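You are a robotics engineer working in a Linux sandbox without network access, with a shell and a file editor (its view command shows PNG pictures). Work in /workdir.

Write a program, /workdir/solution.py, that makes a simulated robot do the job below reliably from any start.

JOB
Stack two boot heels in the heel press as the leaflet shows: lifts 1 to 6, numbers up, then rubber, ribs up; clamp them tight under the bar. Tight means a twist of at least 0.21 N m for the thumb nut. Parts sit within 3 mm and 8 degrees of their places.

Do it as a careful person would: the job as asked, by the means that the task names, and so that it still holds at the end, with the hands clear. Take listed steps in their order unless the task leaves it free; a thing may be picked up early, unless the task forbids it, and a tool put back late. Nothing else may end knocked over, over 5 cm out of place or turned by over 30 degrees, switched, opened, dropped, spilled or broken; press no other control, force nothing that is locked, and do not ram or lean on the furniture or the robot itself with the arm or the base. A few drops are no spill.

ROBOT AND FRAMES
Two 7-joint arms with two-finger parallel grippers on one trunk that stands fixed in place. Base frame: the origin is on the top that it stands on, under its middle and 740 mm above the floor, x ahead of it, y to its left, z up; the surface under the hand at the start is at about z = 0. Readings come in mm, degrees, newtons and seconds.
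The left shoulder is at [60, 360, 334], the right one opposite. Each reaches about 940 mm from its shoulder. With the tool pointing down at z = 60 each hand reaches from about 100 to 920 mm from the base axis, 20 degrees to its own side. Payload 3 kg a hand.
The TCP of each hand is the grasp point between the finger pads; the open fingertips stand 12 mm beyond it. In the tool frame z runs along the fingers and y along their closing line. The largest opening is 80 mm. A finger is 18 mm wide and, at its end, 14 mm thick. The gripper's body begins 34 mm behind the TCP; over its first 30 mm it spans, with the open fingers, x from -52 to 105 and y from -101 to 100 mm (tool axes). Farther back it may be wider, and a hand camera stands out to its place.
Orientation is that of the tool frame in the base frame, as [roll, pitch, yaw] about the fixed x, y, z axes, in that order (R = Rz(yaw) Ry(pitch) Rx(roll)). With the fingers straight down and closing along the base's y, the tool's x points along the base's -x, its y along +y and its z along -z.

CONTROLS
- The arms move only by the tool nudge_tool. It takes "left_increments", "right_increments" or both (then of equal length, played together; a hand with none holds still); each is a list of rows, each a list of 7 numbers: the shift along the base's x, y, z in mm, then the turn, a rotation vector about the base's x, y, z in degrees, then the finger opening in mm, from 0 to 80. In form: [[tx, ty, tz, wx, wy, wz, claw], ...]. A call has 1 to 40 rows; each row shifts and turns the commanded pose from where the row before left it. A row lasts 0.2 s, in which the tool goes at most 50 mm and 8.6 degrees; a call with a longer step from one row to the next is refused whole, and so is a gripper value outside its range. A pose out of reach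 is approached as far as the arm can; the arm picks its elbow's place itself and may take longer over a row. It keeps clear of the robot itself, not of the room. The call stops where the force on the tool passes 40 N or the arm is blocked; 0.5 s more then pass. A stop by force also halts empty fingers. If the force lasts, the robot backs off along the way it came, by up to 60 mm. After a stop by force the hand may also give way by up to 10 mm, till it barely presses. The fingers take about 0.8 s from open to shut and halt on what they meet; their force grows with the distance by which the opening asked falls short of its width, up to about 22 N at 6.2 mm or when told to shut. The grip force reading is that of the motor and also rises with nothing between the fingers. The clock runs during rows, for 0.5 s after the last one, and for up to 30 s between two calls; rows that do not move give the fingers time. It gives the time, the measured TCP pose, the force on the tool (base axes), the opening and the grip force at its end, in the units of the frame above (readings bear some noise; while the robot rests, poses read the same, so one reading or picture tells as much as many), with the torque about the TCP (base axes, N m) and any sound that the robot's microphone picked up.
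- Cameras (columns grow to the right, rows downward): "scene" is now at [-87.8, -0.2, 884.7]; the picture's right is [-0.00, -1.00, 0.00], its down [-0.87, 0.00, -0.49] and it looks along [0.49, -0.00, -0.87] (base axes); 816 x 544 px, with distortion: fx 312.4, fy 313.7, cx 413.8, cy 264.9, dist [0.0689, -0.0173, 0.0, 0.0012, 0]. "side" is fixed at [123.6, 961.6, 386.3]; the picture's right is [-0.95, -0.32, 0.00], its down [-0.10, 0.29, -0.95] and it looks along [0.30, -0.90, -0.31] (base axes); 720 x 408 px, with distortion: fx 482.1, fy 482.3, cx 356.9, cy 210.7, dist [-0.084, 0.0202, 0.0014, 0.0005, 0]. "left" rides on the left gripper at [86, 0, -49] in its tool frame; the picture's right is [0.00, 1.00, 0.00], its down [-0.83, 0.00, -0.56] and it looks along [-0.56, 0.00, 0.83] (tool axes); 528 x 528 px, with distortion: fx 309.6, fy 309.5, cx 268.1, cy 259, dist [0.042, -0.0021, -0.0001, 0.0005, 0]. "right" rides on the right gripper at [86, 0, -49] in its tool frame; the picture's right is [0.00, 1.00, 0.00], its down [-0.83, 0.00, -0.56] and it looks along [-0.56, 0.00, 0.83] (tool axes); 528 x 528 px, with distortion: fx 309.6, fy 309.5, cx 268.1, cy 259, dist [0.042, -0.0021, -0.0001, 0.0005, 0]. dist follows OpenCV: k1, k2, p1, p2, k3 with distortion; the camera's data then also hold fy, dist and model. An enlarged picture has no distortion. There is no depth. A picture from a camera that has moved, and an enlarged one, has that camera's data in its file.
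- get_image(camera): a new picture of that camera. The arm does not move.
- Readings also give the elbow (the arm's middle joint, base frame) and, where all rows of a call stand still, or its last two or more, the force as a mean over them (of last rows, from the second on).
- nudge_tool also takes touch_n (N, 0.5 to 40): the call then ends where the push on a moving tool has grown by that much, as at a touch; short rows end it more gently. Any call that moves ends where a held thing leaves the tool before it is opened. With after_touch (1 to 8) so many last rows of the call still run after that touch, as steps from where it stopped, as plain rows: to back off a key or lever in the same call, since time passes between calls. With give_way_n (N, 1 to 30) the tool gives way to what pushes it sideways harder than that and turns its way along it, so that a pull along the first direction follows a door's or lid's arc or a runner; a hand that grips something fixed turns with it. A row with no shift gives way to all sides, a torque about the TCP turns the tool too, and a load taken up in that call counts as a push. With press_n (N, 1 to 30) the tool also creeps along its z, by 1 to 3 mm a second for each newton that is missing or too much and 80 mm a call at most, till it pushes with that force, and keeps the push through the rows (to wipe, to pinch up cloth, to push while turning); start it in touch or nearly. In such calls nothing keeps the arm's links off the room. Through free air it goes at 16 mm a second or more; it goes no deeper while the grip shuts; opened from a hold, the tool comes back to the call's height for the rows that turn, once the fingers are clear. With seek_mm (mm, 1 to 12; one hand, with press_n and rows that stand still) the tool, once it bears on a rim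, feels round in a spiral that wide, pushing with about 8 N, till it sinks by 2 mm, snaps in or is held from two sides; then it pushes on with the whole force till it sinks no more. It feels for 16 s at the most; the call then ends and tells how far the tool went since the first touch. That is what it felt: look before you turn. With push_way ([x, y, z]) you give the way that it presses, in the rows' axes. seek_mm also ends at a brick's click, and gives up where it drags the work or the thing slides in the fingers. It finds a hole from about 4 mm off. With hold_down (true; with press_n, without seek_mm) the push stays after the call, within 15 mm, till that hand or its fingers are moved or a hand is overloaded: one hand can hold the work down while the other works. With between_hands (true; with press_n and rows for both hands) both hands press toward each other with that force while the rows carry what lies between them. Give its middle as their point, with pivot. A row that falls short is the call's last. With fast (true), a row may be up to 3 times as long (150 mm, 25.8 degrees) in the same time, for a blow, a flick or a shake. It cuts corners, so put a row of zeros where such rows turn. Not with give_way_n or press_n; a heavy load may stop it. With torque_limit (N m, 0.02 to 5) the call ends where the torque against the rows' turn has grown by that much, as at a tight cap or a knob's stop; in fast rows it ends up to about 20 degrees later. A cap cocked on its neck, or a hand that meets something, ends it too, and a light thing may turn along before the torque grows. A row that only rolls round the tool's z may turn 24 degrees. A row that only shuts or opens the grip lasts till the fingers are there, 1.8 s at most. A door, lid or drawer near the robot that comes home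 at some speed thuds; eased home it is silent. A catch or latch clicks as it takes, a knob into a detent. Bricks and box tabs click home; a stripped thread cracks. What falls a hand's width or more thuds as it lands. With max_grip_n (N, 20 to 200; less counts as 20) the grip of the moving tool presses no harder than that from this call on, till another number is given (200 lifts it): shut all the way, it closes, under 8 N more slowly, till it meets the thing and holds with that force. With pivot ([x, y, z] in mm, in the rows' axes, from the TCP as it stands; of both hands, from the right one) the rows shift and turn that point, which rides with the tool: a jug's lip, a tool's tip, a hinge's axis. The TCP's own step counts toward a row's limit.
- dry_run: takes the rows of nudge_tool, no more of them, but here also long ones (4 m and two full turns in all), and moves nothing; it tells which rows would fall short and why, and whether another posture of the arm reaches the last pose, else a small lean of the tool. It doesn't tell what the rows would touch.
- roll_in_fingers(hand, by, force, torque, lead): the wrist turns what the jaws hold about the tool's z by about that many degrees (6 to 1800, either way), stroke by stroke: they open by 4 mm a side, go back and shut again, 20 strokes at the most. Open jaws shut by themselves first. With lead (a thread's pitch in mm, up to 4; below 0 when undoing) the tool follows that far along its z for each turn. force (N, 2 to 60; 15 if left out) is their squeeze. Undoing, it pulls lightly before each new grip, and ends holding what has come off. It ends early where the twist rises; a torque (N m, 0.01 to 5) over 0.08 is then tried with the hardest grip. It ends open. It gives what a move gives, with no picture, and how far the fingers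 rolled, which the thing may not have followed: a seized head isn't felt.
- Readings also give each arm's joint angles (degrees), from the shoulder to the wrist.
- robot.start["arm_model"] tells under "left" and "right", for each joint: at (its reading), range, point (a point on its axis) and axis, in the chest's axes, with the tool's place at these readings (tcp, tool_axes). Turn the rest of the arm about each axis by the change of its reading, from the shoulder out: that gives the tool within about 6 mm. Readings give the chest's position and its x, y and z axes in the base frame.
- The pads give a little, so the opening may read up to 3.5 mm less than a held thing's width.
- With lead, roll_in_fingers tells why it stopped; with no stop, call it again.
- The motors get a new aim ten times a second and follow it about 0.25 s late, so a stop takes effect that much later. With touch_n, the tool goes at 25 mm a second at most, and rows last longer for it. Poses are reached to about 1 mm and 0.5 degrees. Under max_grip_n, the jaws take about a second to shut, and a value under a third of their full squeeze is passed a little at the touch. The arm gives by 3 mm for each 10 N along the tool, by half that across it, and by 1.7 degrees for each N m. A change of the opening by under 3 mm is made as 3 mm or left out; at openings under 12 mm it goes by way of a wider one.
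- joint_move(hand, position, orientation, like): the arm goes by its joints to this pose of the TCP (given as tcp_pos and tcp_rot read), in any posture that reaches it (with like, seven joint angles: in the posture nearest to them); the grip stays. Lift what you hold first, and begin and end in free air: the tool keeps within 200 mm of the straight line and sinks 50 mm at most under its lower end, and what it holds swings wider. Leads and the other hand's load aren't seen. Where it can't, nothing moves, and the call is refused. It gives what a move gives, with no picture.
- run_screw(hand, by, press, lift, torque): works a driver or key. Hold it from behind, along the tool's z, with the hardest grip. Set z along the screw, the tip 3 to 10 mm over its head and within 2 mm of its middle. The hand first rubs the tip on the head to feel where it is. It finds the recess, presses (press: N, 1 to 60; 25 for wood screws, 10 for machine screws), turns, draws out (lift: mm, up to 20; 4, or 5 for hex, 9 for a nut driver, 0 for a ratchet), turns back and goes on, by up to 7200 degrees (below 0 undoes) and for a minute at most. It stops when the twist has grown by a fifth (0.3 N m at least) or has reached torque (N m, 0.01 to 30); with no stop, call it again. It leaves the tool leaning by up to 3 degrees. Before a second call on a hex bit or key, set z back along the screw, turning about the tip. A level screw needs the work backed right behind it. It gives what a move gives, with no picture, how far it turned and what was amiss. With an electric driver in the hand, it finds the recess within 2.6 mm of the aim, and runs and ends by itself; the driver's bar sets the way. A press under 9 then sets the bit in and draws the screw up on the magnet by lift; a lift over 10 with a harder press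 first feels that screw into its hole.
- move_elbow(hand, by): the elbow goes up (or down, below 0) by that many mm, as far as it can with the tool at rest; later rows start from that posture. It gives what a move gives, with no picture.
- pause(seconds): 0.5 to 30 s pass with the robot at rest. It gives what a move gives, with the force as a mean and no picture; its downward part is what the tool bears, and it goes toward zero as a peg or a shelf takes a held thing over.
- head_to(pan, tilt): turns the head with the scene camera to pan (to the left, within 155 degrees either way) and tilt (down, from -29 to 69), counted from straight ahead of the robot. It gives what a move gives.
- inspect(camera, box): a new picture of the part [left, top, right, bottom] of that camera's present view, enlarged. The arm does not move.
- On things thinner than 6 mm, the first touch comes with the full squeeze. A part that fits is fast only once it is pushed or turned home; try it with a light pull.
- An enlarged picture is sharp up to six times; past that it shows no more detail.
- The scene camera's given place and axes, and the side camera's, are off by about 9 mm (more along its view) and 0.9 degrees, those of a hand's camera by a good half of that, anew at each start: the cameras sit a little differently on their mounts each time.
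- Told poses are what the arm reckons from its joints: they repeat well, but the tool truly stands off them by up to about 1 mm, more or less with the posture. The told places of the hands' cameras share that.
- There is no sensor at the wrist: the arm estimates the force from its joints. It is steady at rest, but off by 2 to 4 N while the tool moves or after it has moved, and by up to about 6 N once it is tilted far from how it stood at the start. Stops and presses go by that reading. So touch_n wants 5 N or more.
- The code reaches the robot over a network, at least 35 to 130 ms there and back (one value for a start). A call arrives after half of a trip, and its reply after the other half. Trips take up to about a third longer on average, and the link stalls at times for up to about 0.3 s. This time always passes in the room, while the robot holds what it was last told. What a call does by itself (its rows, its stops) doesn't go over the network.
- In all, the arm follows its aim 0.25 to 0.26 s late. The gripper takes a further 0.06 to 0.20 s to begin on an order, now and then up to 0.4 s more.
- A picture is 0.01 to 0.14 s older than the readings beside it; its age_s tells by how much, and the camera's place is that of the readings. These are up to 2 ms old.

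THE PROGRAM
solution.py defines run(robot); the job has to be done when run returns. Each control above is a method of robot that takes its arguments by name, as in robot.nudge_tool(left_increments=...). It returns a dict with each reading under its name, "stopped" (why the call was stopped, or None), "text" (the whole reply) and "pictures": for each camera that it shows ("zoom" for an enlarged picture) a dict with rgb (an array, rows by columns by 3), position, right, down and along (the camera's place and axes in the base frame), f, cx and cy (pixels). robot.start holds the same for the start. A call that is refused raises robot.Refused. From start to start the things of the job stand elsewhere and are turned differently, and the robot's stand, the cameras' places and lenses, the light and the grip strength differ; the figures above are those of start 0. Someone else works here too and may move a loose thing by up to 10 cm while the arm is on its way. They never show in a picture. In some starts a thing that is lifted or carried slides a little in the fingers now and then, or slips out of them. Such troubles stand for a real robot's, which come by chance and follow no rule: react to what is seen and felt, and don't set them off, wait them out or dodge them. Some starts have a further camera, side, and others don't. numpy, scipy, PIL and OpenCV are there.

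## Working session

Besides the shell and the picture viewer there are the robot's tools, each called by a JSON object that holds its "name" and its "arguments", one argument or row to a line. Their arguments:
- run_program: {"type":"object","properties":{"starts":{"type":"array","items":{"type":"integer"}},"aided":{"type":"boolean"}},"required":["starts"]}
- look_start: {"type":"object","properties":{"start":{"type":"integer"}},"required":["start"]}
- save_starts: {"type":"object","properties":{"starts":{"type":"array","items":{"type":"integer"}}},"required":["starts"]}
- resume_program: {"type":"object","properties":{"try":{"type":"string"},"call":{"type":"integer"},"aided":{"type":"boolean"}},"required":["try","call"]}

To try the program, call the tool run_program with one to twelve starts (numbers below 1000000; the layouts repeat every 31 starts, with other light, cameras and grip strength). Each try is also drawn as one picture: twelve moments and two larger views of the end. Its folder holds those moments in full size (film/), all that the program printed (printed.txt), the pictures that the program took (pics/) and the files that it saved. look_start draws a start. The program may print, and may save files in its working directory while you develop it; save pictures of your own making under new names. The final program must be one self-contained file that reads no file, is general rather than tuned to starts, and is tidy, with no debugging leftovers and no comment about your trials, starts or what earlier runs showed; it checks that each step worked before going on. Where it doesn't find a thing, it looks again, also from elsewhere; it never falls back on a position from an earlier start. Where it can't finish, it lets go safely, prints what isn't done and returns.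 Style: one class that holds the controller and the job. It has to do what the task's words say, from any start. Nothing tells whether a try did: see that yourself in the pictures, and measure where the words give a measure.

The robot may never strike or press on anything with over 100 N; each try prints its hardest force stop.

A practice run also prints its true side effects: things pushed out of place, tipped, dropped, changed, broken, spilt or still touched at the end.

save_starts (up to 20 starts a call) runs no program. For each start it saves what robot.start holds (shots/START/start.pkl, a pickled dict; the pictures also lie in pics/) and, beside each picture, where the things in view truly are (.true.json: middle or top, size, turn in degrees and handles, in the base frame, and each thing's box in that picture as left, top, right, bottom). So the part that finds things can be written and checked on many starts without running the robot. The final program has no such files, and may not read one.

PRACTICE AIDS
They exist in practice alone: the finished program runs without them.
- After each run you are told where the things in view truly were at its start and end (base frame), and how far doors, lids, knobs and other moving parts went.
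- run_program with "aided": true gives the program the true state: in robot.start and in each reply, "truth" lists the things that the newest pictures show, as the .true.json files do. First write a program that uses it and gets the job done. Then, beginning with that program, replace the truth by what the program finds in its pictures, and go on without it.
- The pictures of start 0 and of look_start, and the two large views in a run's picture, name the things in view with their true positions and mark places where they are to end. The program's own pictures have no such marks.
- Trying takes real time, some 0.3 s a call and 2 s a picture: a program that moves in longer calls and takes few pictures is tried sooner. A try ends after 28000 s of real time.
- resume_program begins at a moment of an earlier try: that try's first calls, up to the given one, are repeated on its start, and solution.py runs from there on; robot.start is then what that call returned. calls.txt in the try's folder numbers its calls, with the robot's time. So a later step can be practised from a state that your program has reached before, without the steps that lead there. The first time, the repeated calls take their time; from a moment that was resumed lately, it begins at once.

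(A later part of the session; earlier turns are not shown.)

```bash
cd /workdir/dev; sed -n 1,480p src/b_job.py
```

```text
# ---------------------------------------------------------------------------- the job

CRUISE = 135.0                      # height of the TCP between places
ROOM = 7.0                          # by how much open fingers are wider than a part
PITCH, NUT_RUN = 1.25, 8.0          # of the studs' thread; from its start down to the bar
TIGHT = 0.21                        # N m
LYING = (3, 3, 0, 0, 0, 4)          # how far off a guess may be, for a thing flat on the table
POINT_DOWN = pose(turn=(0, 180, 0))
NEEDED = dict.fromkeys(HEEL, 2) | {"bar": 1, "nut": 2}
SYMMETRY = dict.fromkeys(HEEL, (0,)) | {"bar": (0, 180), "nut": range(0, 360, 20)}


def stance(yaw, lean, place=(0, 0, 0)):
    """A tool pose, pointing down, turned by yaw and leaning so that its camera rises."""
    return pose(place, yaw * UP) @ pose(turn=(0, lean, 0)) @ POINT_DOWN


def grip(kind, yaw, lean, cost, offset=0, skew=0):
    """A way to hold a thing, with the fingertips just off the table. Only a sure grip serves to put
    it in the press: in a skewed one a heel turns, and one near its end can only slide the bar."""
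    height = 13.3 + 12 * (np.cos(np.radians(lean)) - 1) + 9 * abs(np.sin(np.radians(lean)))
    x, y, _ = carry(pose(turn=-(yaw + skew) * UP), SHAPES[kind].rim[:, 0]).T
    offset += (0.3 if yaw % 180 else 0.15) * abs(skew) * np.sign(x[abs(y).argmax()])
    between = y[abs(x - offset) < 10]
    tool = pose(turn=(yaw + skew) * UP) @ stance(0, lean, (offset, (between.min() + between.max()) / 2, height))
    return Record(tool=tool, width=np.ptp(between), cost=cost, sure=not skew and (offset < 60 if kind == "bar" else not offset))


def grips(kind):
    """Ways to hold a thing, the handiest first."""
    if kind == "nut":
        ways = [grip(kind, 0, lean, lean / 12) for lean in (0, 15, 30, 42)]
    elif kind == "bar":
        ways = [grip(kind, 0, lean, abs(lean - 20) / 8, offset)
                for lean, offset in product((10, 20, 30, 42), (80, 103))]
        for lean, offset in product((10, 20, 30, 42), (-16, -4, 10, 22, 34, 46, 58)):
            sagging, holes_hidden = offset + lean > 90, offset > 1.3 * lean - 20
            cost = abs(lean - 20) / 8 + abs(offset + 4) / 6 + 3 * holes_hidden
            ways += [] if sagging else [grip(kind, 0, lean, cost, offset)]
    else:
        ways = []
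        for yaw, lean, offset, skew in product((90, 0, 180, -90), (-30, -20, -10, 0, 10, 20, 30, 40, 50),
                                               (0, -8, 8), (0, -12, 12, -25, 25)):
            cost = abs(lean - 20) / 8 + 2 * (yaw != 90) + abs(offset) * 0.8 + abs(skew) ** 0.5 * 2.4
            ways += [grip(kind, yaw, lean, cost, offset, skew)] if not offset or abs(lean - 10) > 25 else []
    return sorted(ways, key=lambda way: way.cost)


def seats():
    """Each part's place in the press, in the leaflet's order."""
    def seat(kind, side, place, entry, slack=2.0):
        """entry: the top of what it goes onto. slack, proud: how far above its place it may
        stop, and does stand. tried: whether a part has been let go there. twists: felt on it."""
        return Record(kind=kind, side=side, frame=pose(place), entry=entry, slack=slack, proud=0.0,
                      tried=False, twists=[])

    height, sides = PLATE_TOP, (1, -1)
    for kind in HEEL:
        size = SHAPES[kind].size
        for side in sides:
            yield seat(kind, side, (side * HEEL_X, FLAT_EDGE_Y + size[1] / 2, height), PIN_TOP)
        height += size[2]
    yield seat("bar", 0, (0, STUD_Y, height), STUD_TOP)
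    for side in sides:
        yield seat("nut", side, (side * STUD_X, STUD_Y, height + SHAPES["bar"].size[2]), STUD_TOP, 11)


GRIPS = {kind: grips(kind) for kind in NEEDED}


class HeelPressJob:
    """Drives both arms and does the job. A step that fails raises RuntimeError."""

    def __init__(self, robot):
        self.robot = robot
        self.now = dict(robot.start)
        self.lenses = {}
        for camera in (*HANDS, "scene"):
            picture = robot.start["pictures"][camera]
            lens = self.lenses[camera] = self.lens_of(picture)
            lens.size, lens.mount = np.array(picture["rgb"].shape[1::-1]), np.eye(4)
            lens.eye = inv(self.carrier(camera)) @ lens.eye
        self.opening, self.slant = dict.fromkeys(HANDS, 80.0), dict.fromkeys(HANDS, UP)
        self.aim = {hand: self.tool(hand) for hand in HANDS}
        self.press = self.home = self.leaflet = self.held = self.trying = None
        self.seats, self.loose, self.placed, self.shunned = list(seats()), [], [], []
        self.surveyed = False
        self.random = np.random.default_rng(0)

    # ------------------------------------------------------------------------ readings

    def call(self, control, **arguments):
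        """Uses a control, keeps its readings, and checks that a held thing is still there."""
        try:
            reply = getattr(self.robot, control)(**arguments)
        except self.robot.Refused as refusal:
            raise RuntimeError(f"{control} was refused: {refusal}") from None
        self.now.update(reply)
        if self.held and self.width(self.held.hand) < 0.6 * self.held.width:
            lost, self.held = self.held, None
            raise RuntimeError(f"the {lost.kind} slipped out of the fingers")
        return reply

    def tool(self, hand):
        turn = Rotation.from_euler("xyz", self.now[f"{hand}_tcp_rot"], degrees=True)
        return pose(self.now[f"{hand}_tcp_pos"], turn.as_rotvec(degrees=True))

    def joints(self, hand):
        return np.array(self.now[f"{hand}_joint angles"], float)

    def width(self, hand):
        return self.now[f"{hand}_gripper_width"]

    def spheres_now(self, hand):
        """The whole arm as spheres (x, y, z, radius)."""
        spheres = np.r_[ARM_SPHERES, gripper_spheres(self.width(hand))]
        return np.c_[arm_spheres(hand, self.joints(hand), spheres), spheres[:, 4]]

    # ------------------------------------------------------------------------ the room

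    def place_of(self, seat):
        return raised(self.press @ seat.frame, max(0, seat.proud))

    def things(self, apart_from=None):
        """Boxes round the loose parts and those in the press."""
        return ([body(thing.kind, thing.frame) for thing in self.loose if thing is not apart_from]
                + [body(seat.kind, self.place_of(seat)) for seat in self.placed if seat is not apart_from])

    def posts(self):
        """Boxes round the press's studs and pins."""
        posts = [(side * STUD_X, STUD_Y, STUD_TOP, 4) for side in (-1, 1)]
        posts += [(side * HEEL_X + pin * PIN_X, FLAT_EDGE_Y + PIN_INSET, PIN_TOP, 2)
                  for side, pin in product((-1, 1), repeat=2)]
        return [box((x, y, top / 2), (radius, radius, top / 2 + 1), radius, self.press)
                for x, y, top, radius in posts]

    def fixtures(self):
        """Boxes round the press, the leaflet and all that stands behind the work."""
        boxes = [box((900, 0, 135), (450, 1200, 135)), box((720, 0, 500), (100, 1500, 500))]
        if self.leaflet is not None:
            page, foot = self.leaflet @ pose(turn=(LEAFLET_SLOPE, 0, 0)), self.leaflet[:3, 3]
            boxes = [box((0, 148, -15), (214, 152, 19), 0, page),
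                     box((0, 90, 20), (214, 70, 25), 0, self.leaflet),
                     box((foot[0] + 260, 0, 500), (100, 1500, 500)),
                     box((foot[0] + 170, self.press[1, 3] - 950, 135), (200, 500, 135))]
        if self.press is not None:
            boxes += self.posts() + [body("press", self.press)]
        return boxes + ARM_BASES

    def arm_gap(self, hand, joints, others):
        """How clear the arm is of itself, the mast, the room and the other arm: a row for each of
        its postures, a column for each of the other arm's."""
        spheres = np.r_[ARM_SPHERES, HAND_SPHERES[WRIST_SPHERES]]
        centres, links, radii = arm_spheres(hand, joints, spheres), spheres[:, 0], spheres[:, 4]
        inner, outer = np.nonzero((links[:, None] <= 1) & (links >= 4) | (links[:, None] <= 3) & (links == 7))
        own = norm(centres[:, inner] - centres[:, outer], axis=2) - radii[inner] - radii[outer]
        mast = np.hypot(centres[..., 0] + 10, centres[..., 1]) - radii - 45
        upper = (links >= 2) & (links < 7)
        room = gaps(self.fixtures() + [box((0, 0, 0), (2000, 2000, 20))], centres[:, upper], radii[upper])
        apart = [(cdist(centres.reshape(-1, 3), other) - radii).min(1).reshape(-1, len(radii)) - radii
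                 for other in arm_spheres(OTHER[hand], others, spheres)]
        return np.minimum(np.min([own.min(1), mast.min(1), room - 10], 0), np.min(apart, 2) - 8).T

    @staticmethod
    def hand_gap(tools, opening, boxes, load=None):
        """How clear the gripper, with its load, is of the boxes at these tool poses."""
        spheres = gripper_spheres(opening)[:, 1:]
        if load:
            half = SHAPES[load.kind].size / 2
            filling = grid(*[(span - 8, (span - 8) / np.ceil(span / 20)) for span in half[:2]], 0)
            centres = carry(load.hold, filling + half * UP)
            spheres = np.r_[spheres, np.c_[centres, np.full(len(centres), 11)]]
        return gaps(boxes, carry(tools, spheres[:, :3]), spheres[:, 3])

    # ------------------------------------------------------------------------ planning

    def strain(self, hand, joints):
        """How awkward each posture is, with the other arm parked in each of its ways."""
        slack = np.minimum(joints - JOINT_LOW, JOINT_HIGH - joints)
        awkward = ((joints[:, 2] / 55) ** 2 + (joints[:, 4] / 70) ** 2
                   + np.maximum(0, 14 - slack).sum(1) / 6 + np.maximum(0, 45 - joints[:, 3]) / 8)
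        gap, easiest = np.zeros((len(joints), len(PARKED))), awkward.argsort()[:40]
        gap[easiest] = self.arm_gap(hand, joints[easiest], PARKED)
        return np.where(gap > 6, awkward[:, None] + np.maximum(0, 35 - gap) / 6, np.inf)

    def posture(self, hand, high, low=None):
        """The easiest posture at a tool pose from which the arm also gets down to a lower one,
        and its cost, for each way of parking the other arm; None if there is none."""
        joints = solve_joints(hand, high)
        below = joints if low is None else solve_joints(hand, low)
        if not (len(joints) and len(below)):
            return None
        changes = cdist(joints, below)
        costs = np.maximum(self.strain(hand, joints), self.strain(hand, below)[changes.argmin(1)])
        costs += np.maximum(0, changes.min(1, keepdims=True) - 35) / 5
        costs += [0.3 * (not self.parked(OTHER[hand], parking)) for parking in range(len(PARKED))]
        if costs.min() < 20:
            return Record(joints=joints[costs.argmin(0)], costs=costs.min(0))

    def descents(self, hand, low, opening, boxes, highest=None):
        """The way down to a tool pose, as a list of one or none: along the tool, or else plumb
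        and ending at most so much above it."""
        slant = low[:3, 2] / low[2, 2] if highest is None else UP
        heights = np.arange(0, CRUISE - low[2, 3], 3.0)
        tools = pose(np.outer(heights, slant)) @ low
        clear = self.hand_gap(tools, opening, boxes)
        last = np.flatnonzero(clear < (1 if highest is None else 2.5)).max(initial=-1) + 1
        way = 3 * last <= (highest or 0) and self.posture(hand, tools[-1], tools[last])
        if not way:
            return []
        way.hand, way.low, way.stop, way.slant = hand, low, heights[last], slant
        failures = sum(other.hand == hand and near(other.low, low, 12, 12) for other in self.shunned)
        way.costs += max(0, 6 - clear[last:].min()) ** 2 / 7 + way.stop / 8 + 5 * failures
        return [way]

    def access(self, thing, frame, highest=None):
        """A function that tells a hand's ways to hold a thing at a pose with its grip of some rank."""
        boxes = [solid for solid in self.fixtures() + self.things(apart_from=thing)
                 if carry(solid.frame, solid.half[None] * UP)[0, 2] > frame[2, 3] + 3]

        @cache
        def ways(hand, rank):
            grip = GRIPS[thing.kind][rank]
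            return [way for turn in SYMMETRY[thing.kind] for way in self.descents(
                hand, frame @ pose(turn=turn * UP) @ grip.tool, grip.width + ROOM, boxes, highest)]
        return ways

    def access_to_seat(self, thing, seat):
        """The same for a seat, where a part may be let go once it is well on its pins or studs."""
        goal = self.press @ seat.frame
        return self.access(thing, goal, max(0.0, seat.entry - 12 - goal[2, 3]))

    @staticmethod
    def transfer(kind, source, target, relay=False):
        """The best hand, grip and postures to take a thing from one pose to another."""
        best, sliding = Record(cost=np.inf), relay and kind == "bar"
        for (rank, grip), hand in product(enumerate(GRIPS[kind]), HANDS):
            if grip.cost < best.cost and (relay or grip.sure):
                for pick in source(hand, rank):
                    for put in target(hand, rank):
                        costs = grip.cost + pick.costs + put.costs
                        if costs.min() < best.cost and (not sliding or near(pick.low, put.low, np.inf, 1)):
                            best = Record(hand=hand, grip=grip, pick=pick, put=put, cost=costs.min(),
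                                          parking=costs.argmin(), relay=relay)
        return best

    def free_places(self, thing):
        """Poses on the table that a thing could be brought to: the bar by sliding, others by air."""
        boxes, middle = self.fixtures() + self.things(apart_from=thing), self.press[1, 3]
        if thing.kind == "bar":
            places = around(thing.frame, (180, 60), (40, 20))
            sweeps = np.linspace(thing.frame, places, 12, axis=1)
            clear = gaps(boxes, carry(sweeps, grid((100, 20), 0, 0)), 20).min(1)
            handy = thing.frame[:3, 3] + (60, -200, 0)
        else:
            places = pose(grid((180, 10), (300, 10), 0) + (290, middle - 20, 0), -90 * UP)
            clear = gaps(boxes, places[:, None, :3, 3], norm(SHAPES[thing.kind].size[:2]) / 2 + 3)
            handy = (360, middle - 260, 0)
        places = sorted(places[clear > 0], key=lambda place: norm(place[:3, 3] - handy))
        while places:
            yield (first := places[0])
            places = [place for place in places if norm(place - first) > 70]

    def plan(self, thing, seat):
        """The transfer of a thing to its seat or, where two are much easier than one, to a free place."""
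        source, target = self.access(thing, thing.frame), self.access_to_seat(thing, seat)
        best = self.transfer(thing.kind, source, target)
        least, turns = best.cost - 7, (0,) if thing.kind == "bar" else (0, 90, 180, 270)
        for turn, place in product(turns, islice(self.free_places(thing), 5)):
            if least < (18 if turn else 3):
                break
            halfway = self.access(thing, place @ pose(turn=turn * UP))
            first = self.transfer(thing.kind, source, halfway, relay=True)
            if (cost := first.cost + self.transfer(thing.kind, halfway, target).cost) < least:
                best, least = first, cost - 2
        if best.cost == np.inf:
            raise RuntimeError(f"neither hand can bring the {thing.kind} to the press")
        return best

    def plan_strokes(self, seat):
        """The hand, grip and posture that give long, easy strokes clockwise on a nut."""
        ways, best = self.access(seat, self.press @ seat.frame, 0), Record(cost=np.inf)
        for (rank, grip), hand in product(enumerate(GRIPS["nut"]), HANDS):
            for first in ways(hand, rank):
                costs = first.costs
                for sweep in range(20, 121, 20):
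                    turned = first.low @ inv(grip.tool) @ pose(turn=-sweep * UP) @ grip.tool
                    there = [way.costs for way in ways(hand, rank) if near(way.low, turned, 1, 1)]
                    costs = np.maximum(costs, there[0] if there else np.inf)
                    if (cost := grip.cost + costs.min() + 240 / sweep) < best.cost:
                        best = Record(grip=grip, way=first, sweep=sweep, cost=cost, parking=costs.argmin())
        if best.cost == np.inf:
            raise RuntimeError("neither hand has room to turn the nut")
        return best

    def clearance(self, hand, joints):
        boxes = self.fixtures() + self.things() + [box((0, 0, 0), (2000, 2000, 40))]
        load = self.held if self.held and self.held.hand == hand else None
        return np.minimum(self.arm_gap(hand, joints, self.joints(OTHER[hand])[None])[:, 0],
                          self.hand_gap(tool_at(hand, joints), self.opening[hand], boxes, load))

    def leg_is_clear(self, hand, start, end, margin):
        joints = np.linspace(start, end, 3 + int(abs(end - start).max() / 4))
        tips = tool_at(hand, joints)[:, :3, 3]
        return (norm(tips - np.linspace(tips[0], tips[-1], len(tips)), axis=1).max() < 150
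                and tips[:, 2].min() > tips[[0, -1], 2].min() - 30
                and self.clearance(hand, joints).min() > margin)

    def stopovers(self, hand, ends, margin):
        """Clear postures for a way between two others: upright ones, and such farther ahead at each end."""
        line, (fold, share) = np.linspace(*ends, 400), self.random.random((2, 400, 1))
        upright = np.c_[line[:, 0] + 0.8 * line[:, 2], (0, 0, 120, 0, 60) + fold * (-40, 0, 30, 0, 20), line[:, 6]]
        groups = [line + np.minimum(1.4 * share, 1) * (upright - line) + self.random.normal(0, 10, (400, 7))]
        for end, tool in zip(ends, tool_at(hand, ends)):
            shifts = product((0, 90, 200), [0], (60, 200))
            joints = np.concatenate([solve_joints(hand, pose(shift) @ tool) for shift in shifts])
            groups.append(joints[norm(joints - end, axis=1).argsort()[:60]])
        groups = [np.clip(group, JOINT_LOW, JOINT_HIGH) for group in groups if len(group)]
        return np.concatenate([self.random.permutation(group[self.clearance(hand, group) > margin])[:50]
                               for group in groups])

    def route(self, hand, goal, direct):
        """Postures that lead to the goal by clear legs: the shortest way through scattered ones."""
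        ends = np.array([self.joints(hand), goal])
        margin = min(20, self.clearance(hand, ends).min() - 3)
        if direct and self.leg_is_clear(hand, *ends, margin):
            return [goal]
        nodes = np.r_[ends, self.stopovers(hand, ends, margin + 10)]
        lengths, checked = norm(nodes[:, None] - nodes, axis=2) + 25, set()
        lengths[0, 1] = lengths[1, 0] = 0
        for _ in range(900):
            toward_goal = dijkstra(lengths, indices=1, return_predecessors=True)[1]
            if toward_goal[0] < 0:
                break
            path = [0]
            while path[-1] != 1:
                path.append(toward_goal[path[-1]])
            for leg in zip(path, path[1:]):
                if leg not in checked and not self.leg_is_clear(hand, *nodes[list(leg)], margin):
                    lengths[leg] = lengths[leg[::-1]] = 0
                    break
                checked.add(leg)
            else:
                return nodes[path[1:]]
        raise RuntimeError(f"no clear way for the {hand} arm")

    # ------------------------------------------------------------------------ moving

    def nudge(self, hand, rows, **options):
        rows = [[*map(float, row), float(self.opening[hand])] for row in rows]
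        return self.call("nudge_tool", **{f"{hand}_increments": rows}, **options)

    def move(self, hand, goal, step=25.0, touch=None, settle=2):
        """Moves the tool in a straight line, or till a touch of that force. Tells whether it arrived."""
        start = self.aim[hand]
        change = np.r_[goal[:3, 3] - start[:3, 3], turn_of(goal @ inv(start))]
        parts = int(np.clip(np.ceil(max(norm(change[:3]) / step, norm(change[3:]) / 7.5)), 1, 38))
        rows = [change / parts] * parts + [np.zeros(6)] * settle
        stopped = self.nudge(hand, rows, **({"touch_n": touch} if touch else {}))["stopped"]
        arrived = not stopped and near(self.tool(hand), goal, 4, 3)
        self.aim[hand] = goal if arrived else self.tool(hand)
        if not (arrived or touch):
            raise RuntimeError(f"the {hand} hand did not get there ({stopped or 'out of reach'})")
        return arrived

    def set_fingers(self, hand, opening):
        self.opening[hand] = min(opening, 80)
        self.nudge(hand, np.zeros((2, 6)))

    def rise(self, hand, height=CRUISE):
        """Takes the hand back up the way that it came down."""
        tool = self.aim[hand]
        if tool[2, 3] < height - 8:
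            self.move(hand, pose((height - tool[2, 3]) * self.slant[hand]) @ tool, step=15)
        self.slant[hand] = UP

    def travel(self, hand, goal):
        """Takes an arm to a posture by its joints."""
        self.rise(hand)
        for attempt in range(5):
            try:
                for joints in self.route(hand, goal, direct=attempt == 0):
                    tool = tool_at(hand, joints)
                    angles = Rotation.from_matrix(tool[:3, :3]).as_euler("xyz", degrees=True)
                    stopped = self.call("joint_move", hand=hand, position=tool[:3, 3].tolist(),
                                        orientation=angles.tolist(), like=joints.tolist())["stopped"]
                    self.aim[hand] = self.tool(hand) if stopped else tool
                    if stopped:
                        raise RuntimeError(f"the {hand} arm was stopped: {stopped}")
                return
            except RuntimeError as trouble:
                if attempt == 4 or "stopped" in str(trouble) or "slipped" in str(trouble):
                    raise

    def parked(self, hand, parking=slice(None)):
        return (abs(PARKED[parking] - self.joints(hand)).max(-1) < 18).any()

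    def park(self, hand):
        if not self.parked(hand):
            self.travel(hand, PARKED[0])

    def reach(self, hand, way, parking):
        """Takes an arm to a planned posture, once the other arm is parked as the plan has it."""
        if not self.parked(OTHER[hand], parking):
            self.park(hand)
            self.travel(OTHER[hand], PARKED[parking])
        self.travel(hand, way.joints[parking])

    # ------------------------------------------------------------------------ looking

    @staticmethod
    def lens_of(picture):
        axes = Rotation.from_matrix(np.c_[picture["right"], picture["down"], picture["along"]])
        return Record(eye=pose(picture["position"], axes.as_rotvec(degrees=True)), focal=picture["f"],
                      centre=np.array([picture["cx"], picture["cy"]]))

    def carrier(self, camera):
        return self.tool(camera) if camera in HANDS else np.eye(4)

    def look(self, camera, centre=None, radius=None):
        """A new picture: the whole view, or the part of it round a point."""
        lens = self.lenses[camera]
        middle, half = lens.size / 2, lens.size / 2
        if centre is not None:
            pixel, scale = project(lens, carry(inv(self.carrier(camera)), centre[None]))
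            half = half * min(1, radius / scale[0] / half.min())
            middle = np.clip(pixel[0], half, lens.size - half)
        corners = np.r_[middle - half, middle + half].round().astype(int).tolist()
        picture = self.call("inspect", camera=camera, box=corners)["pictures"]["zoom"]
        shot = self.lens_of(picture)
        shot.eye = shot.eye @ lens.mount
        shot.image = picture["rgb"].astype(np.float32)
        shot.slopes = slopes(shot.image, 1.0)
        shot.spheres = np.concatenate([self.spheres_now(hand) for hand in HANDS if hand != camera])
        if camera in HANDS:
            fingers = gripper_spheres(self.width(camera))[len(HAND_SPHERES):]
            shot.spheres = np.r_[shot.spheres, np.c_[carry(self.tool(camera), fingers[:, 1:4]), fingers[:, 4]]]
        return shot

    def viewpoint(self, hand, target, distance, yaw, lean):
        """A posture in which the hand's camera looks at a point, or None."""
        tool = stance(yaw, lean)
        tool[:3, 3] = target - carry(tool @ self.lenses[hand].eye, distance * UP[None])[0]
        if self.hand_gap(tool, 80, self.fixtures()) > 25:
            return self.posture(hand, tool)

    def look_from(self, hand, view, target, radius):
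        self.reach(hand, view, view.costs.argmin())
        self.set_fingers(hand, 80)
        return self.look(hand, target, radius)

    def look_over(self, target, distance=280):
        """A picture of a place from whichever hand sees it best, or None."""
        views = [(view.costs.min() + abs(lean - 30) / 10, hand, view)
                 for hand, yaw, lean in product(HANDS, range(-90, 91, 45), (30, 10))
                 if (view := self.viewpoint(hand, target, distance, yaw, lean))]
        if views:
            _, hand, view = min(views, key=lambda view: view[0])
            return self.look_from(hand, view, target, 0.6 * distance)

    def sight_press(self, shot, guess, span, spread=(3, 3, 6, 1, 1, 2)):
        """The press as a picture shows it, searched for within span of the guess, or None."""
        if span > 20:
            guess = search(shot, "press", around(guess, (span, 7), (span, 7), yaw=(36, 4)), 7)
        if span:
            guess = search(shot, "press", around(guess, (16, 2), (16, 2), yaw=(5, 1)), 2)
        blockers = [body(seat.kind, guess @ inv(self.press) @ self.place_of(seat)) for seat in self.placed]
        if self.held:
            blockers.append(body(self.held.kind, self.tool(self.held.hand) @ self.held.hold))
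        found = fit(shot, "press", guess, spread, blockers)
        return found.frame if found.match > 0.7 and found.seen > 0.14 else None

    def find_press(self):
        """Finds the press with the head's camera, else with the hands' cameras."""
        shot = self.look("scene")
        for y in (200, 400, 0):
            guess = search(shot, "press", around(pose((240, y, 0), -90 * UP), (160, 8), (120, 8), yaw=(40, 5)), 8)
            self.press = self.sight_press(self.look("scene", guess[:3, 3], 170), guess, 20)
```

```bash
cd /workdir/dev; sed -n 481,961p src/b_job.py
```

```text
            if self.press is not None:
                return
        for y in (400, 200, 0, -200):
            shot = self.look_over(np.array([240.0, y, 0]), 400)
            self.press = shot and self.sight_press(shot, pose((240, y, 0), -90 * UP), 140)
            if self.press is not None:
                return
        raise RuntimeError("the press is nowhere to be seen")

    def find_leaflet(self):
        guess = pose((540, self.press[1, 3], 4), -90 * UP)
        shot = self.look("scene", guess[:3, 3] + (60, 0, 100), 290)
        self.leaflet = search(shot, "leaflet", around(guess, (180, 6), (114, 6), yaw=(12, 2)), 6)

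    def correct_mount(self, camera, sightings, spread):
        """Finds how a camera sits on its mount, and where the press stands, from views of the press."""
        lens, corners = self.lenses[camera], np.array(rectangle(232, 96, PLATE_TOP))

        def unpack(x):
            return pose(x[:3], x[3:6]), self.press @ pose((*x[6:8], 0), x[8] * UP)

        def misfit(x):
            mount, press = unpack(x)
            errors = []
            for shot, seen in sightings:
                pixels, scale = project(shot, carry(seen, corners))
                moved = shot.eye @ inv(mount) @ inv(shot.eye) @ press
                errors.append((project(shot, carry(moved, corners))[0] - pixels) * scale[:, None] / 0.4)
            return np.r_[np.ravel(errors), x / spread]

        mount, self.press = unpack(least_squares(misfit, np.zeros(9)).x)
        lens.mount = lens.mount @ mount

    def calibrate(self):
        """Ties each camera to the arms by looking at the press from several sides."""
        self.press = pose(self.press[:3, 3] * (1, 1, 0), turn_of(self.press) * UP)
        doubt = 20
        for hand in HANDS:
            target = self.press[:3, 3] + PLATE_TOP * UP
            views = []
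            for yaw in range(-120, 121, 20):
                choices = (self.viewpoint(hand, target, 240, yaw, lean) for lean in (10, 25, 45))
                views += islice((view for view in choices if view and view.costs.min() < 4), 1)
            sightings = []
            for index in sorted({0, len(views) // 2, len(views) - 1} if views else ()):
                shot = self.look_from(hand, views[index], target, 140)
                seen = self.sight_press(shot, self.press, 42)
                if seen is not None:
                    sightings.append((shot, seen))
            if sightings:
                self.correct_mount(hand, sightings, (5, 5, 5, 0.5, 0.5, 0.5, doubt, doubt, doubt / 5))
                doubt = 1
            self.park(hand)
        shot = self.look("scene", self.press[:3, 3], 170)
        seen = self.sight_press(shot, self.press, 42, (3, 3, 12, 0, 0, 2))
        if seen is not None:
            self.correct_mount("scene", [(shot, seen)], (9, 9, 12, 0.9, 0.9, 0.9, 0.1, 0.1, 0.02))

    def identify(self, shot, spot):
        """The part that lies at a coloured spot, told by its colour, size and holes, or None."""
        colour, fits = colour_of(shot, spot + 9 * UP, 12), []
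        for kind in NEEDED:
            if SHAPES[kind].colour == colour:
                turns = 0 if kind == "nut" else (176, 8)
                guess = search(shot, kind, around(pose(spot), (10, 2), (10, 2), yaw=turns), 2)
                fits.append(fit(shot, kind, guess, LYING))
        best = max(fits, key=merit, default=None)
        return best if best and self.convincing(best, seen=0.7) else None

    @staticmethod
    def convincing(found, seen=0.3, holes=0.55):
        least = {"bar": 0.4, "nut": 0.6}.get(found.kind, 0.75)
        return found.seen > seen and found.match > least and found.holes >= holes

    def forget(self, frame):
        self.loose = [thing for thing in self.loose if norm(thing.frame[:2, 3] - frame[:2, 3]) > 20]

    def note(self, found):
        self.forget(found.frame)
        self.loose.append(found)

    def scan(self, shot, centre, span):
        """Brings the list of loose parts up to date with a picture."""
        blockers = self.fixtures()[:2] + [body(seat.kind, self.place_of(seat)) for seat in self.placed]
        ring = np.array(circle(0, 0, 8, 40))
        self.loose = [thing for thing in self.loose if thing.kind == "bar"
                      or abs(thing.frame[:3, 3] - centre).max() > span - 40
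                      or not visible(shot, carry(thing.frame, ring), blockers).all()]
        for spot in coloured_spots(shot, centre, span, blockers):
            if found := self.identify(shot, spot):
                self.note(found)

    def scan_for_bar(self, shot, centre):
        guess = search(shot, "bar", around(pose(centre, -90 * UP), (112, 4), (112, 4), yaw=(44, 2)), 4)
        found = fit(shot, "bar", guess, LYING)
        if self.convincing(found, seen=0.6):
            self.loose = [thing for thing in self.loose if thing.kind != "bar"] + [found]

    def missing(self):
        known = [thing.kind for thing in self.loose + self.placed]
        return [kind for kind, number in NEEDED.items() if known.count(kind) < number]

    def survey(self):
        """Looks the table over with the head's camera, then with the hands' while parts are missing."""
        for hand in HANDS:
            self.park(hand)
        middle = self.press[:3, 3] * (1, 1, 0)
        behind = middle + (110, 0, 0)
        if "bar" in self.missing():
            self.scan_for_bar(self.look("scene", behind, 200), behind)
        for x, y in product((190, 420), (-280, 0, 280)):
            centre = np.array([x, middle[1] + y, 0])
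            shot = self.look("scene", centre, 200)
            self.scan(shot, centre, 210)
        whole = self.look("scene")
        places = [np.array([x, middle[1] + y, 0.0]) for x, y in product((170, 310, 450), range(-320, 321, 160))]
        patch = grid((80, 20), (80, 20), 0)
        for centre in sorted(places, key=lambda place: visible(whole, place + patch).mean()):
            if not self.missing():
                break
            if shot := self.look_over(centre):
                self.scan(shot, centre, 190)
                if "bar" in self.missing():
                    self.scan_for_bar(shot, centre)
        self.surveyed = True

    # ------------------------------------------------------------------------ handling

    def pick(self, thing, plan):
        """Grips a thing on the table, after a close look at where it lies now."""
        hand, grip, way = plan.hand, plan.grip, plan.pick
        self.trying = way
        self.reach(hand, way, plan.parking)
        self.opening[hand], self.slant[hand] = grip.width + ROOM, way.slant
        length = SHAPES[thing.kind].size[0]
        self.move(hand, pose(max(45, length / 2) * way.slant) @ way.low)
        shot = self.look(hand, thing.frame[:3, 3], 50 + length / 2)
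        turns = 0 if thing.kind == "nut" else (6, 1.5)
        guess = search(shot, thing.kind, around(way.low @ inv(grip.tool), (10, 2), (10, 2), yaw=turns), 2)
        found = fit(shot, thing.kind, guess, (3, 3, 0.7, 0, 0, 4 * bool(turns)))
        self.forget(thing.frame)
        if not self.convincing(found, holes=0.4):
            raise RuntimeError(f"the {thing.kind} is no longer where it lay")
        self.loose.append(found)
        if norm(found.frame[:2, 3] - thing.frame[:2, 3]) > 8:
            raise RuntimeError(f"the {thing.kind} has shifted")
        found.frame[2, 3] = thing.frame[2, 3]
        low = found.frame @ grip.tool
        self.move(hand, pose(20 * way.slant) @ low)
        if not self.move(hand, low, step=4, touch=7) and self.tool(hand)[2, 3] > low[2, 3] + 2.5:
            raise RuntimeError(f"a finger met something beside the {thing.kind}")
        self.set_fingers(hand, 0)
        if not (0.88 if grip.sure else 0.75) * grip.width < self.width(hand) < grip.width + 2:
            raise RuntimeError(f"the fingers did not close on the {thing.kind}")
        self.forget(found.frame)
        self.held = Record(kind=thing.kind, hand=hand, width=grip.width, plan=plan,
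                           hold=inv(self.tool(hand)) @ found.frame)

    def sight_held(self, shot):
        """Measures how the held thing sits in the fingers."""
        kind, tool = self.held.kind, self.tool(self.held.hand)
        spread = {"nut": (2, 2, 1, 2, 2, 0), "bar": (3, 1, 1.5, 1.5, 3, 1.5)}.get(kind, (2, 2, 1.5, 4, 4, 3))
        found = fit(shot, kind, tool @ self.held.hold, np.divide(spread, (2, 2, 3, 6, 6, 2)), reach=2)
        if merit(found) < 1.3:
            slips = around(tool, (14, 2), 0, (4, 2), 0, (40, 4), (12, 4)) @ self.held.hold
            for guess in (found.frame, search(shot, kind, slips, 2)):
                other = fit(shot, kind, guess, spread)
                found = other if merit(other) > merit(found) + 0.08 else found
        if not self.convincing(found, holes=0):
            raise RuntimeError(f"the {kind} does not sit as it should in the fingers")
        self.held.hold = inv(tool) @ found.frame

    def sight_both(self, hand):
        """Measures the held thing and the press in one picture, stepping aside if it hides the press."""
        here = self.tool(hand)
        for aside in (0, -40, 40):
            if aside:
                self.move(hand, pose(aside * self.press[:3, 1]) @ raised(here, max(0, CRUISE - here[2, 3])))
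            shot = self.look(hand)
            self.sight_held(shot)
            if self.update_press(shot) or self.update_press(shot, span=120):
                return
        raise RuntimeError("the press is out of sight")

    def let_go(self, hand):
        width, self.held = self.held.width if self.held else self.width(hand), None
        self.set_fingers(hand, width + ROOM)
        self.rise(hand)

    def slide(self, plan):
        """Slides the held thing over the table to a free place."""
        held, self.held = self.held, None
        place = plan.put.low @ inv(plan.grip.tool)
        self.move(plan.hand, place @ inv(held.hold), step=5)
        self.loose.append(Record(kind=held.kind, frame=place))
        self.let_go(plan.hand)

    def set_down(self, way):
        """Carries the held thing to a place on the table, and looks how it lies there."""
        hand, kind, plan = way.hand, self.held.kind, self.held.plan
        self.travel(hand, way.joints[plan.parking])
        self.slant[hand] = way.slant
        self.move(hand, pose(30 * way.slant) @ way.low)
        self.move(hand, raised(way.low, 0.5), step=4, touch=7)
        self.held = None
        self.set_fingers(hand, plan.grip.width + ROOM)
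        self.rise(hand)
        place = (way.low @ inv(plan.grip.tool))[:3, 3]
        shot = self.look(hand)
        if kind == "bar":
            self.scan_for_bar(shot, place)
        else:
            self.scan(shot, place, 70)

    def thread(self, seat, plan):
        """Lowers the held part onto its pins or studs, as far as the hand can follow it."""
        hand, way = plan.hand, plan.put
        target = inv(self.press) @ way.low @ inv(plan.grip.tool)
        bottom = target[2, 3] + way.stop
        low_enough = max(bottom + seat.slack, PIN_TOP - 10)

        def tool_for(height):
            tool = raised(self.press @ target, height - target[2, 3]) @ inv(self.held.hold)
            if not near(tool, raised(way.low, height - target[2, 3]), 12, 12):
                raise RuntimeError(f"the {seat.kind} or the press has shifted")
            return tool

        self.trying = way
        self.travel(hand, way.joints[plan.parking])
        self.nudge(hand, np.zeros((1, 6)))
        self.sight_both(hand)
        for aside in (0, 0, 1.2, -1.2):
            target[0, 3] = seat.frame[0, 3] + aside
            self.move(hand, tool_for(seat.entry + 10))
            shot = self.look(hand)
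            self.sight_held(shot)
            self.update_press(shot, (1, 1, 0.5, 0, 0, 0.3))
            self.move(hand, tool_for(seat.entry + 4), step=3)
            for touch in (7, 9):
                self.move(hand, tool_for(bottom), step=2, touch=touch)
                expected = self.tool(hand) @ self.held.hold
                if not low_enough < expected[2, 3] < seat.entry - 5:
                    break
            found = fit(self.look(hand), seat.kind, expected, np.full(6, 0.5), self.posts(), reach=1)
            say("thread", (inv(self.press @ target) @ expected)[:3, 3], found.match, way.stop) #DEV
            if expected[2, 3] <= low_enough and self.convincing(found, holes=0):
                seat.tried = True
                if seat.kind == "nut":
                    seat.proud = min(NUT_RUN, expected[2, 3] - bottom + 2)
                return
        raise RuntimeError(f"the {seat.kind} does not go on")

    def cramped(self, bar, seat):
        """Whether no hand gets the bar into the press with a grip near its middle."""
        ways = self.access_to_seat(bar, seat)
        return not any(ways(hand, rank) for hand in HANDS
                       for rank, grip in enumerate(GRIPS["bar"]) if grip.tool[0, 3] < 40)

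    def make_room(self):
        """Draws the press a little away from the nearer arm's base, by the stud at its far end."""
        base = min((solid.frame for solid in ARM_BASES), key=lambda base: norm((base - self.press)[:2, 3]))
        stud = max((raised(self.press @ seat.frame, -22) for seat in self.seats[-2:]),
                   key=lambda stud: norm((stud - base)[:2, 3]))
        ways = self.access(Record(kind="nut"), stud, 0)
        plan = self.transfer("nut", ways, ways)
        if plan.cost == np.inf:
            raise RuntimeError("the press stands too close to an arm's base")
        hand, low, away = plan.hand, plan.pick.low, (stud - base)[:3, 3] * (1, 1, 0)
        self.trying = plan.pick
        self.reach(hand, plan.pick, plan.parking)
        self.set_fingers(hand, plan.grip.width)
        if not self.move(hand, low, step=4, touch=7):
            raise RuntimeError("a finger met something beside the stud")
        self.set_fingers(hand, 0)
        self.move(hand, pose(18 * away / norm(away)) @ low, step=2, touch=20)
        self.set_fingers(hand, plan.grip.width)
        self.rise(hand)
        shot = self.look_over(self.press[:3, 3], 260)
        if not (shot and self.update_press(shot, span=42)):
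            raise RuntimeError("the press is out of sight")

    def update_press(self, shot, spread=(2, 2, 1, 0, 0, 1), span=0):
        """Takes the press's pose from a picture. Tells whether that shows it."""
        seen = self.sight_press(shot, self.press, span, spread)
        if seen is not None:
            self.press = seen
        return seen is not None

    def confirm(self, seat, shot):
        """Counts a seat as filled if a picture shows its part in place."""
        self.placed.append(seat)
        self.update_press(shot)
        found = fit(shot, seat.kind, self.place_of(seat), (1, 1, 2, 2, 2, 2 * (seat.kind != "nut")), reach=2)
        off = inv(self.place_of(seat)) @ found.frame
        say("seated", seat.kind, off[:3, 3], turn_of(off), found.match, found.holes) #DEV
        if self.convincing(found, holes=0) and norm(off[:2, 3]) < 3 and near(off, np.eye(4), 5.5, 6):
            return True
        self.placed.pop()
        return False

    def fill(self, seat):
        """Fetches the part for a seat and puts it there, or at least where it is easier to take.
        Tells whether it is in its seat."""
        middle = self.place_of(seat)[:3, 3]
        if seat.tried and (shot := self.look_over(middle, 220)) and self.confirm(seat, shot):
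            return True
        if seat.kind in self.missing() or not self.surveyed:
            self.survey()
        things = [thing for thing in self.loose if thing.kind == seat.kind]
        if not things or seat.tried and seat.kind in self.missing():
            raise RuntimeError(f"the {seat.kind} is not to be seen")
        thing = max(things, key=lambda thing: seat.side * (inv(self.press) @ thing.frame)[0, 3])
        while seat.kind == "bar" and self.cramped(thing, seat) and norm((self.press - self.home)[:2, 3]) < 22:
            self.make_room()
            say("room", self.press[:2, 3], turn_of(self.press)) #DEV
        plan = self.plan(thing, seat)
        say("plan", seat.kind, seat.side, thing.frame[:2, 3], plan.hand, plan.cost, plan.parking, plan.put.low[:2, 3] if plan.relay else "direct", turn_of(plan.grip.tool @ inv(POINT_DOWN)).round(), plan.grip.tool[:2, 3]) #DEV
        self.pick(thing, plan)
        if not plan.relay:
            self.thread(seat, plan)
            self.let_go(plan.hand)
            return self.confirm(seat, self.look(plan.hand, self.press[:3, 3] + middle * UP, 140))
        if seat.kind == "bar":
            self.slide(plan)
        else:
            self.set_down(plan.put)
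        return False

    # ------------------------------------------------------------------------ the nuts

    def nut_offset(self, hand, seat, tool):
        """How far beside a tool pose the nut is seen to stand: the press may creep under the strokes."""
        place = self.place_of(seat)
        shot = self.look(hand, place[:3, 3], 55)
        found = fit(shot, "nut", search(shot, "nut", around(place, (8, 1), (8, 1)), 1), (2, 2, 1, 0, 0, 0))
        if not self.convincing(found, holes=0):
            raise RuntimeError("the nut is not on its stud")
        say("nut", (inv(place) @ found.frame)[:3, 3], seat.proud) #DEV
        self.press = pose((found.frame - place)[:3, 3] * (1, 1, 0)) @ self.press
        return (found.frame - tool)[:3, 3] * (1, 1, 0)

    def room_to_turn(self, hand, drop, sweep):
        """How far the hand, once lower by drop, can turn clockwise without the arm changing posture."""
        wrist = self.joints(hand)[6]
        sweep = int(min(sweep, JOINT_HIGH[6] - wrist if hand == "right" else wrist - JOINT_LOW[6]))
        opening = self.opening[hand]
        rows = [[0, 0, -drop, 0, 0, 0, opening]] + [[0, 0, 0, 0, 0, -5, opening]] * (sweep // 5)
        short = re.search(r"fall short: row (\d+)", self.call("dry_run", **{f"{hand}_increments": rows})["text"])
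        return 5 * (int(short[1]) - 3) if short else sweep

    def stroke(self, hand, angle, width):
        """Grips the nut, turns it clockwise and opens again. Gives the twist that it took."""
        start = self.aim[hand]
        self.set_fingers(hand, 0)
        if self.width(hand) < width - 4:
            raise RuntimeError("the fingers did not close on the nut")
        self.move(hand, pose(start[:3, 3], -angle * UP) @ pose(-start[:3, 3]) @ start, settle=0)
        loaded = self.now[f"{hand}_wrist_torque"][2]
        self.set_fingers(hand, width + ROOM)
        return loaded - self.now[f"{hand}_wrist_torque"][2]

    @staticmethod
    def tight_strokes(seat):
        return sum(twist > TIGHT + 0.02 for twist in seat.twists)

    def screw(self, seat, height):
        """Turns a nut down to a height over the bar, counted by turns, or till it has twice felt tight."""
        plan = self.plan_strokes(seat)
        hand, width, self.trying = plan.way.hand, plan.grip.width, plan.way
        self.reach(hand, plan.way, plan.parking)
        self.set_fingers(hand, width + ROOM)
        self.update_press(self.look(hand))
        start = raised(plan.way.low, 2)
        sweep = self.room_to_turn(hand, float(self.aim[hand][2, 3] - start[2, 3]), plan.sweep)
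        say("strokes", seat.side, hand, plan.cost, plan.sweep, sweep, turn_of(plan.grip.tool @ inv(POINT_DOWN)).round()) #DEV
        if sweep < 15:
            raise RuntimeError("the arm has no room to turn the nut")
        start = pose(self.nut_offset(hand, seat, start)) @ start
        self.move(hand, raised(start, 25))
        if not self.move(hand, start, step=4, touch=7):
            raise RuntimeError("a finger met something beside the nut")
        enough, angle = self.tight_strokes(seat) + 2, min(sweep, 30)
        while seat.proud > height and self.tight_strokes(seat) < enough:
            if len(seat.twists) % 4 == 0 and norm(offset := self.nut_offset(hand, seat, start)) > 2:
                start = pose(offset) @ start
            self.move(hand, start)
            if seat.proud > 1.7:
                angle = sweep
            elif angle > 45 or self.tight_strokes(seat) + 2 == enough or seat.twists[-1] < TIGHT:
                angle = min(sweep, 45) * self.random.uniform(0.5, 1)
            seat.twists.append(self.stroke(hand, angle, width))
            seat.proud -= angle / 360 * PITCH
            say("twist", seat.side, round(angle), seat.twists[-1], seat.proud) #DEV
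        self.rise(hand)
        return True

    def clamp(self):
        """Screws the nuts down by turns, as one alone would tip the bar, till both are tight."""
        nuts = self.seats[-2:]
        for _ in range(8):
            for seat in nuts:
                self.persist(self.screw, seat, min(1.2, seat.proud - 0.8))
            if min(map(self.tight_strokes, nuts)) >= 4:
                return
        if min(max(seat.twists) for seat in nuts) < TIGHT:
            raise RuntimeError("a nut does not come tight")

    # ------------------------------------------------------------------------ the whole job

    def prepare(self):
        """Gets the arms out of the way and finds everything."""
        for hand in HANDS:
            x, _, z = self.tool(hand)[:3, 3]
            self.move(hand, raised(self.aim[hand], max(0, 390 - z)), touch=15)
            self.move(hand, pose((min(0, 440 - x), 0, 0)) @ self.aim[hand], touch=15)
        for hand in HANDS:
            self.park(hand)
        self.find_press()
        self.find_leaflet()
        self.calibrate()
        self.find_leaflet()
        self.home = self.press
        return True

    def recover(self):
        """Frees the hands after a mishap; a held part goes back to where it lay."""
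        self.shunned += [self.trying] if self.trying else []
        self.trying, self.surveyed = None, False
        for hand in HANDS:
            self.aim[hand] = self.tool(hand)
            if self.opening[hand] == 0 and not self.held:
                self.let_go(hand)
            self.rise(hand)
        if self.held:
            self.set_down(self.held.plan.pick)

    def persist(self, step, *arguments):
        """Repeats a step until it tells that it is done."""
        trouble = None
        for _ in range(10):
            try:
                if trouble:
                    self.recover()
                trouble = None
                if step(*arguments):
                    return
            except RuntimeError as error:
                trouble = error
                print(f"Trying again: {trouble}.")
                say("TROUBLE", trouble) #DEV
        raise RuntimeError(trouble or "a part does not stay in its place")

    def withdraw(self):
        """Leaves both hands empty and clear of the work."""
        self.recover()
        for hand in HANDS:
            self.park(hand)
        return True

    def run(self):
        try:
            if self.leaflet is not None: self.prepare = lambda: True #DEV
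            self.persist(self.prepare)
            for seat in self.seats:
                if any(seat is other for other in self.placed): continue #DEV
                checkpoint(self) #DEV
                self.persist(self.fill, seat)
            checkpoint(self) #DEV
            self.clamp()
            print("Both heels are stacked and clamped.")
        except RuntimeError as trouble:
            undone = [seat.kind for seat in self.seats[len(self.placed):]]
            print(f"Giving up: {trouble}. Not done: {', '.join(undone + ['tightening'])}.")
        try:
            self.persist(self.withdraw)
        except RuntimeError as trouble:
            print(f"The hands could not be withdrawn: {trouble}.")


def run(robot):
    HeelPressJob(robot).run()
```

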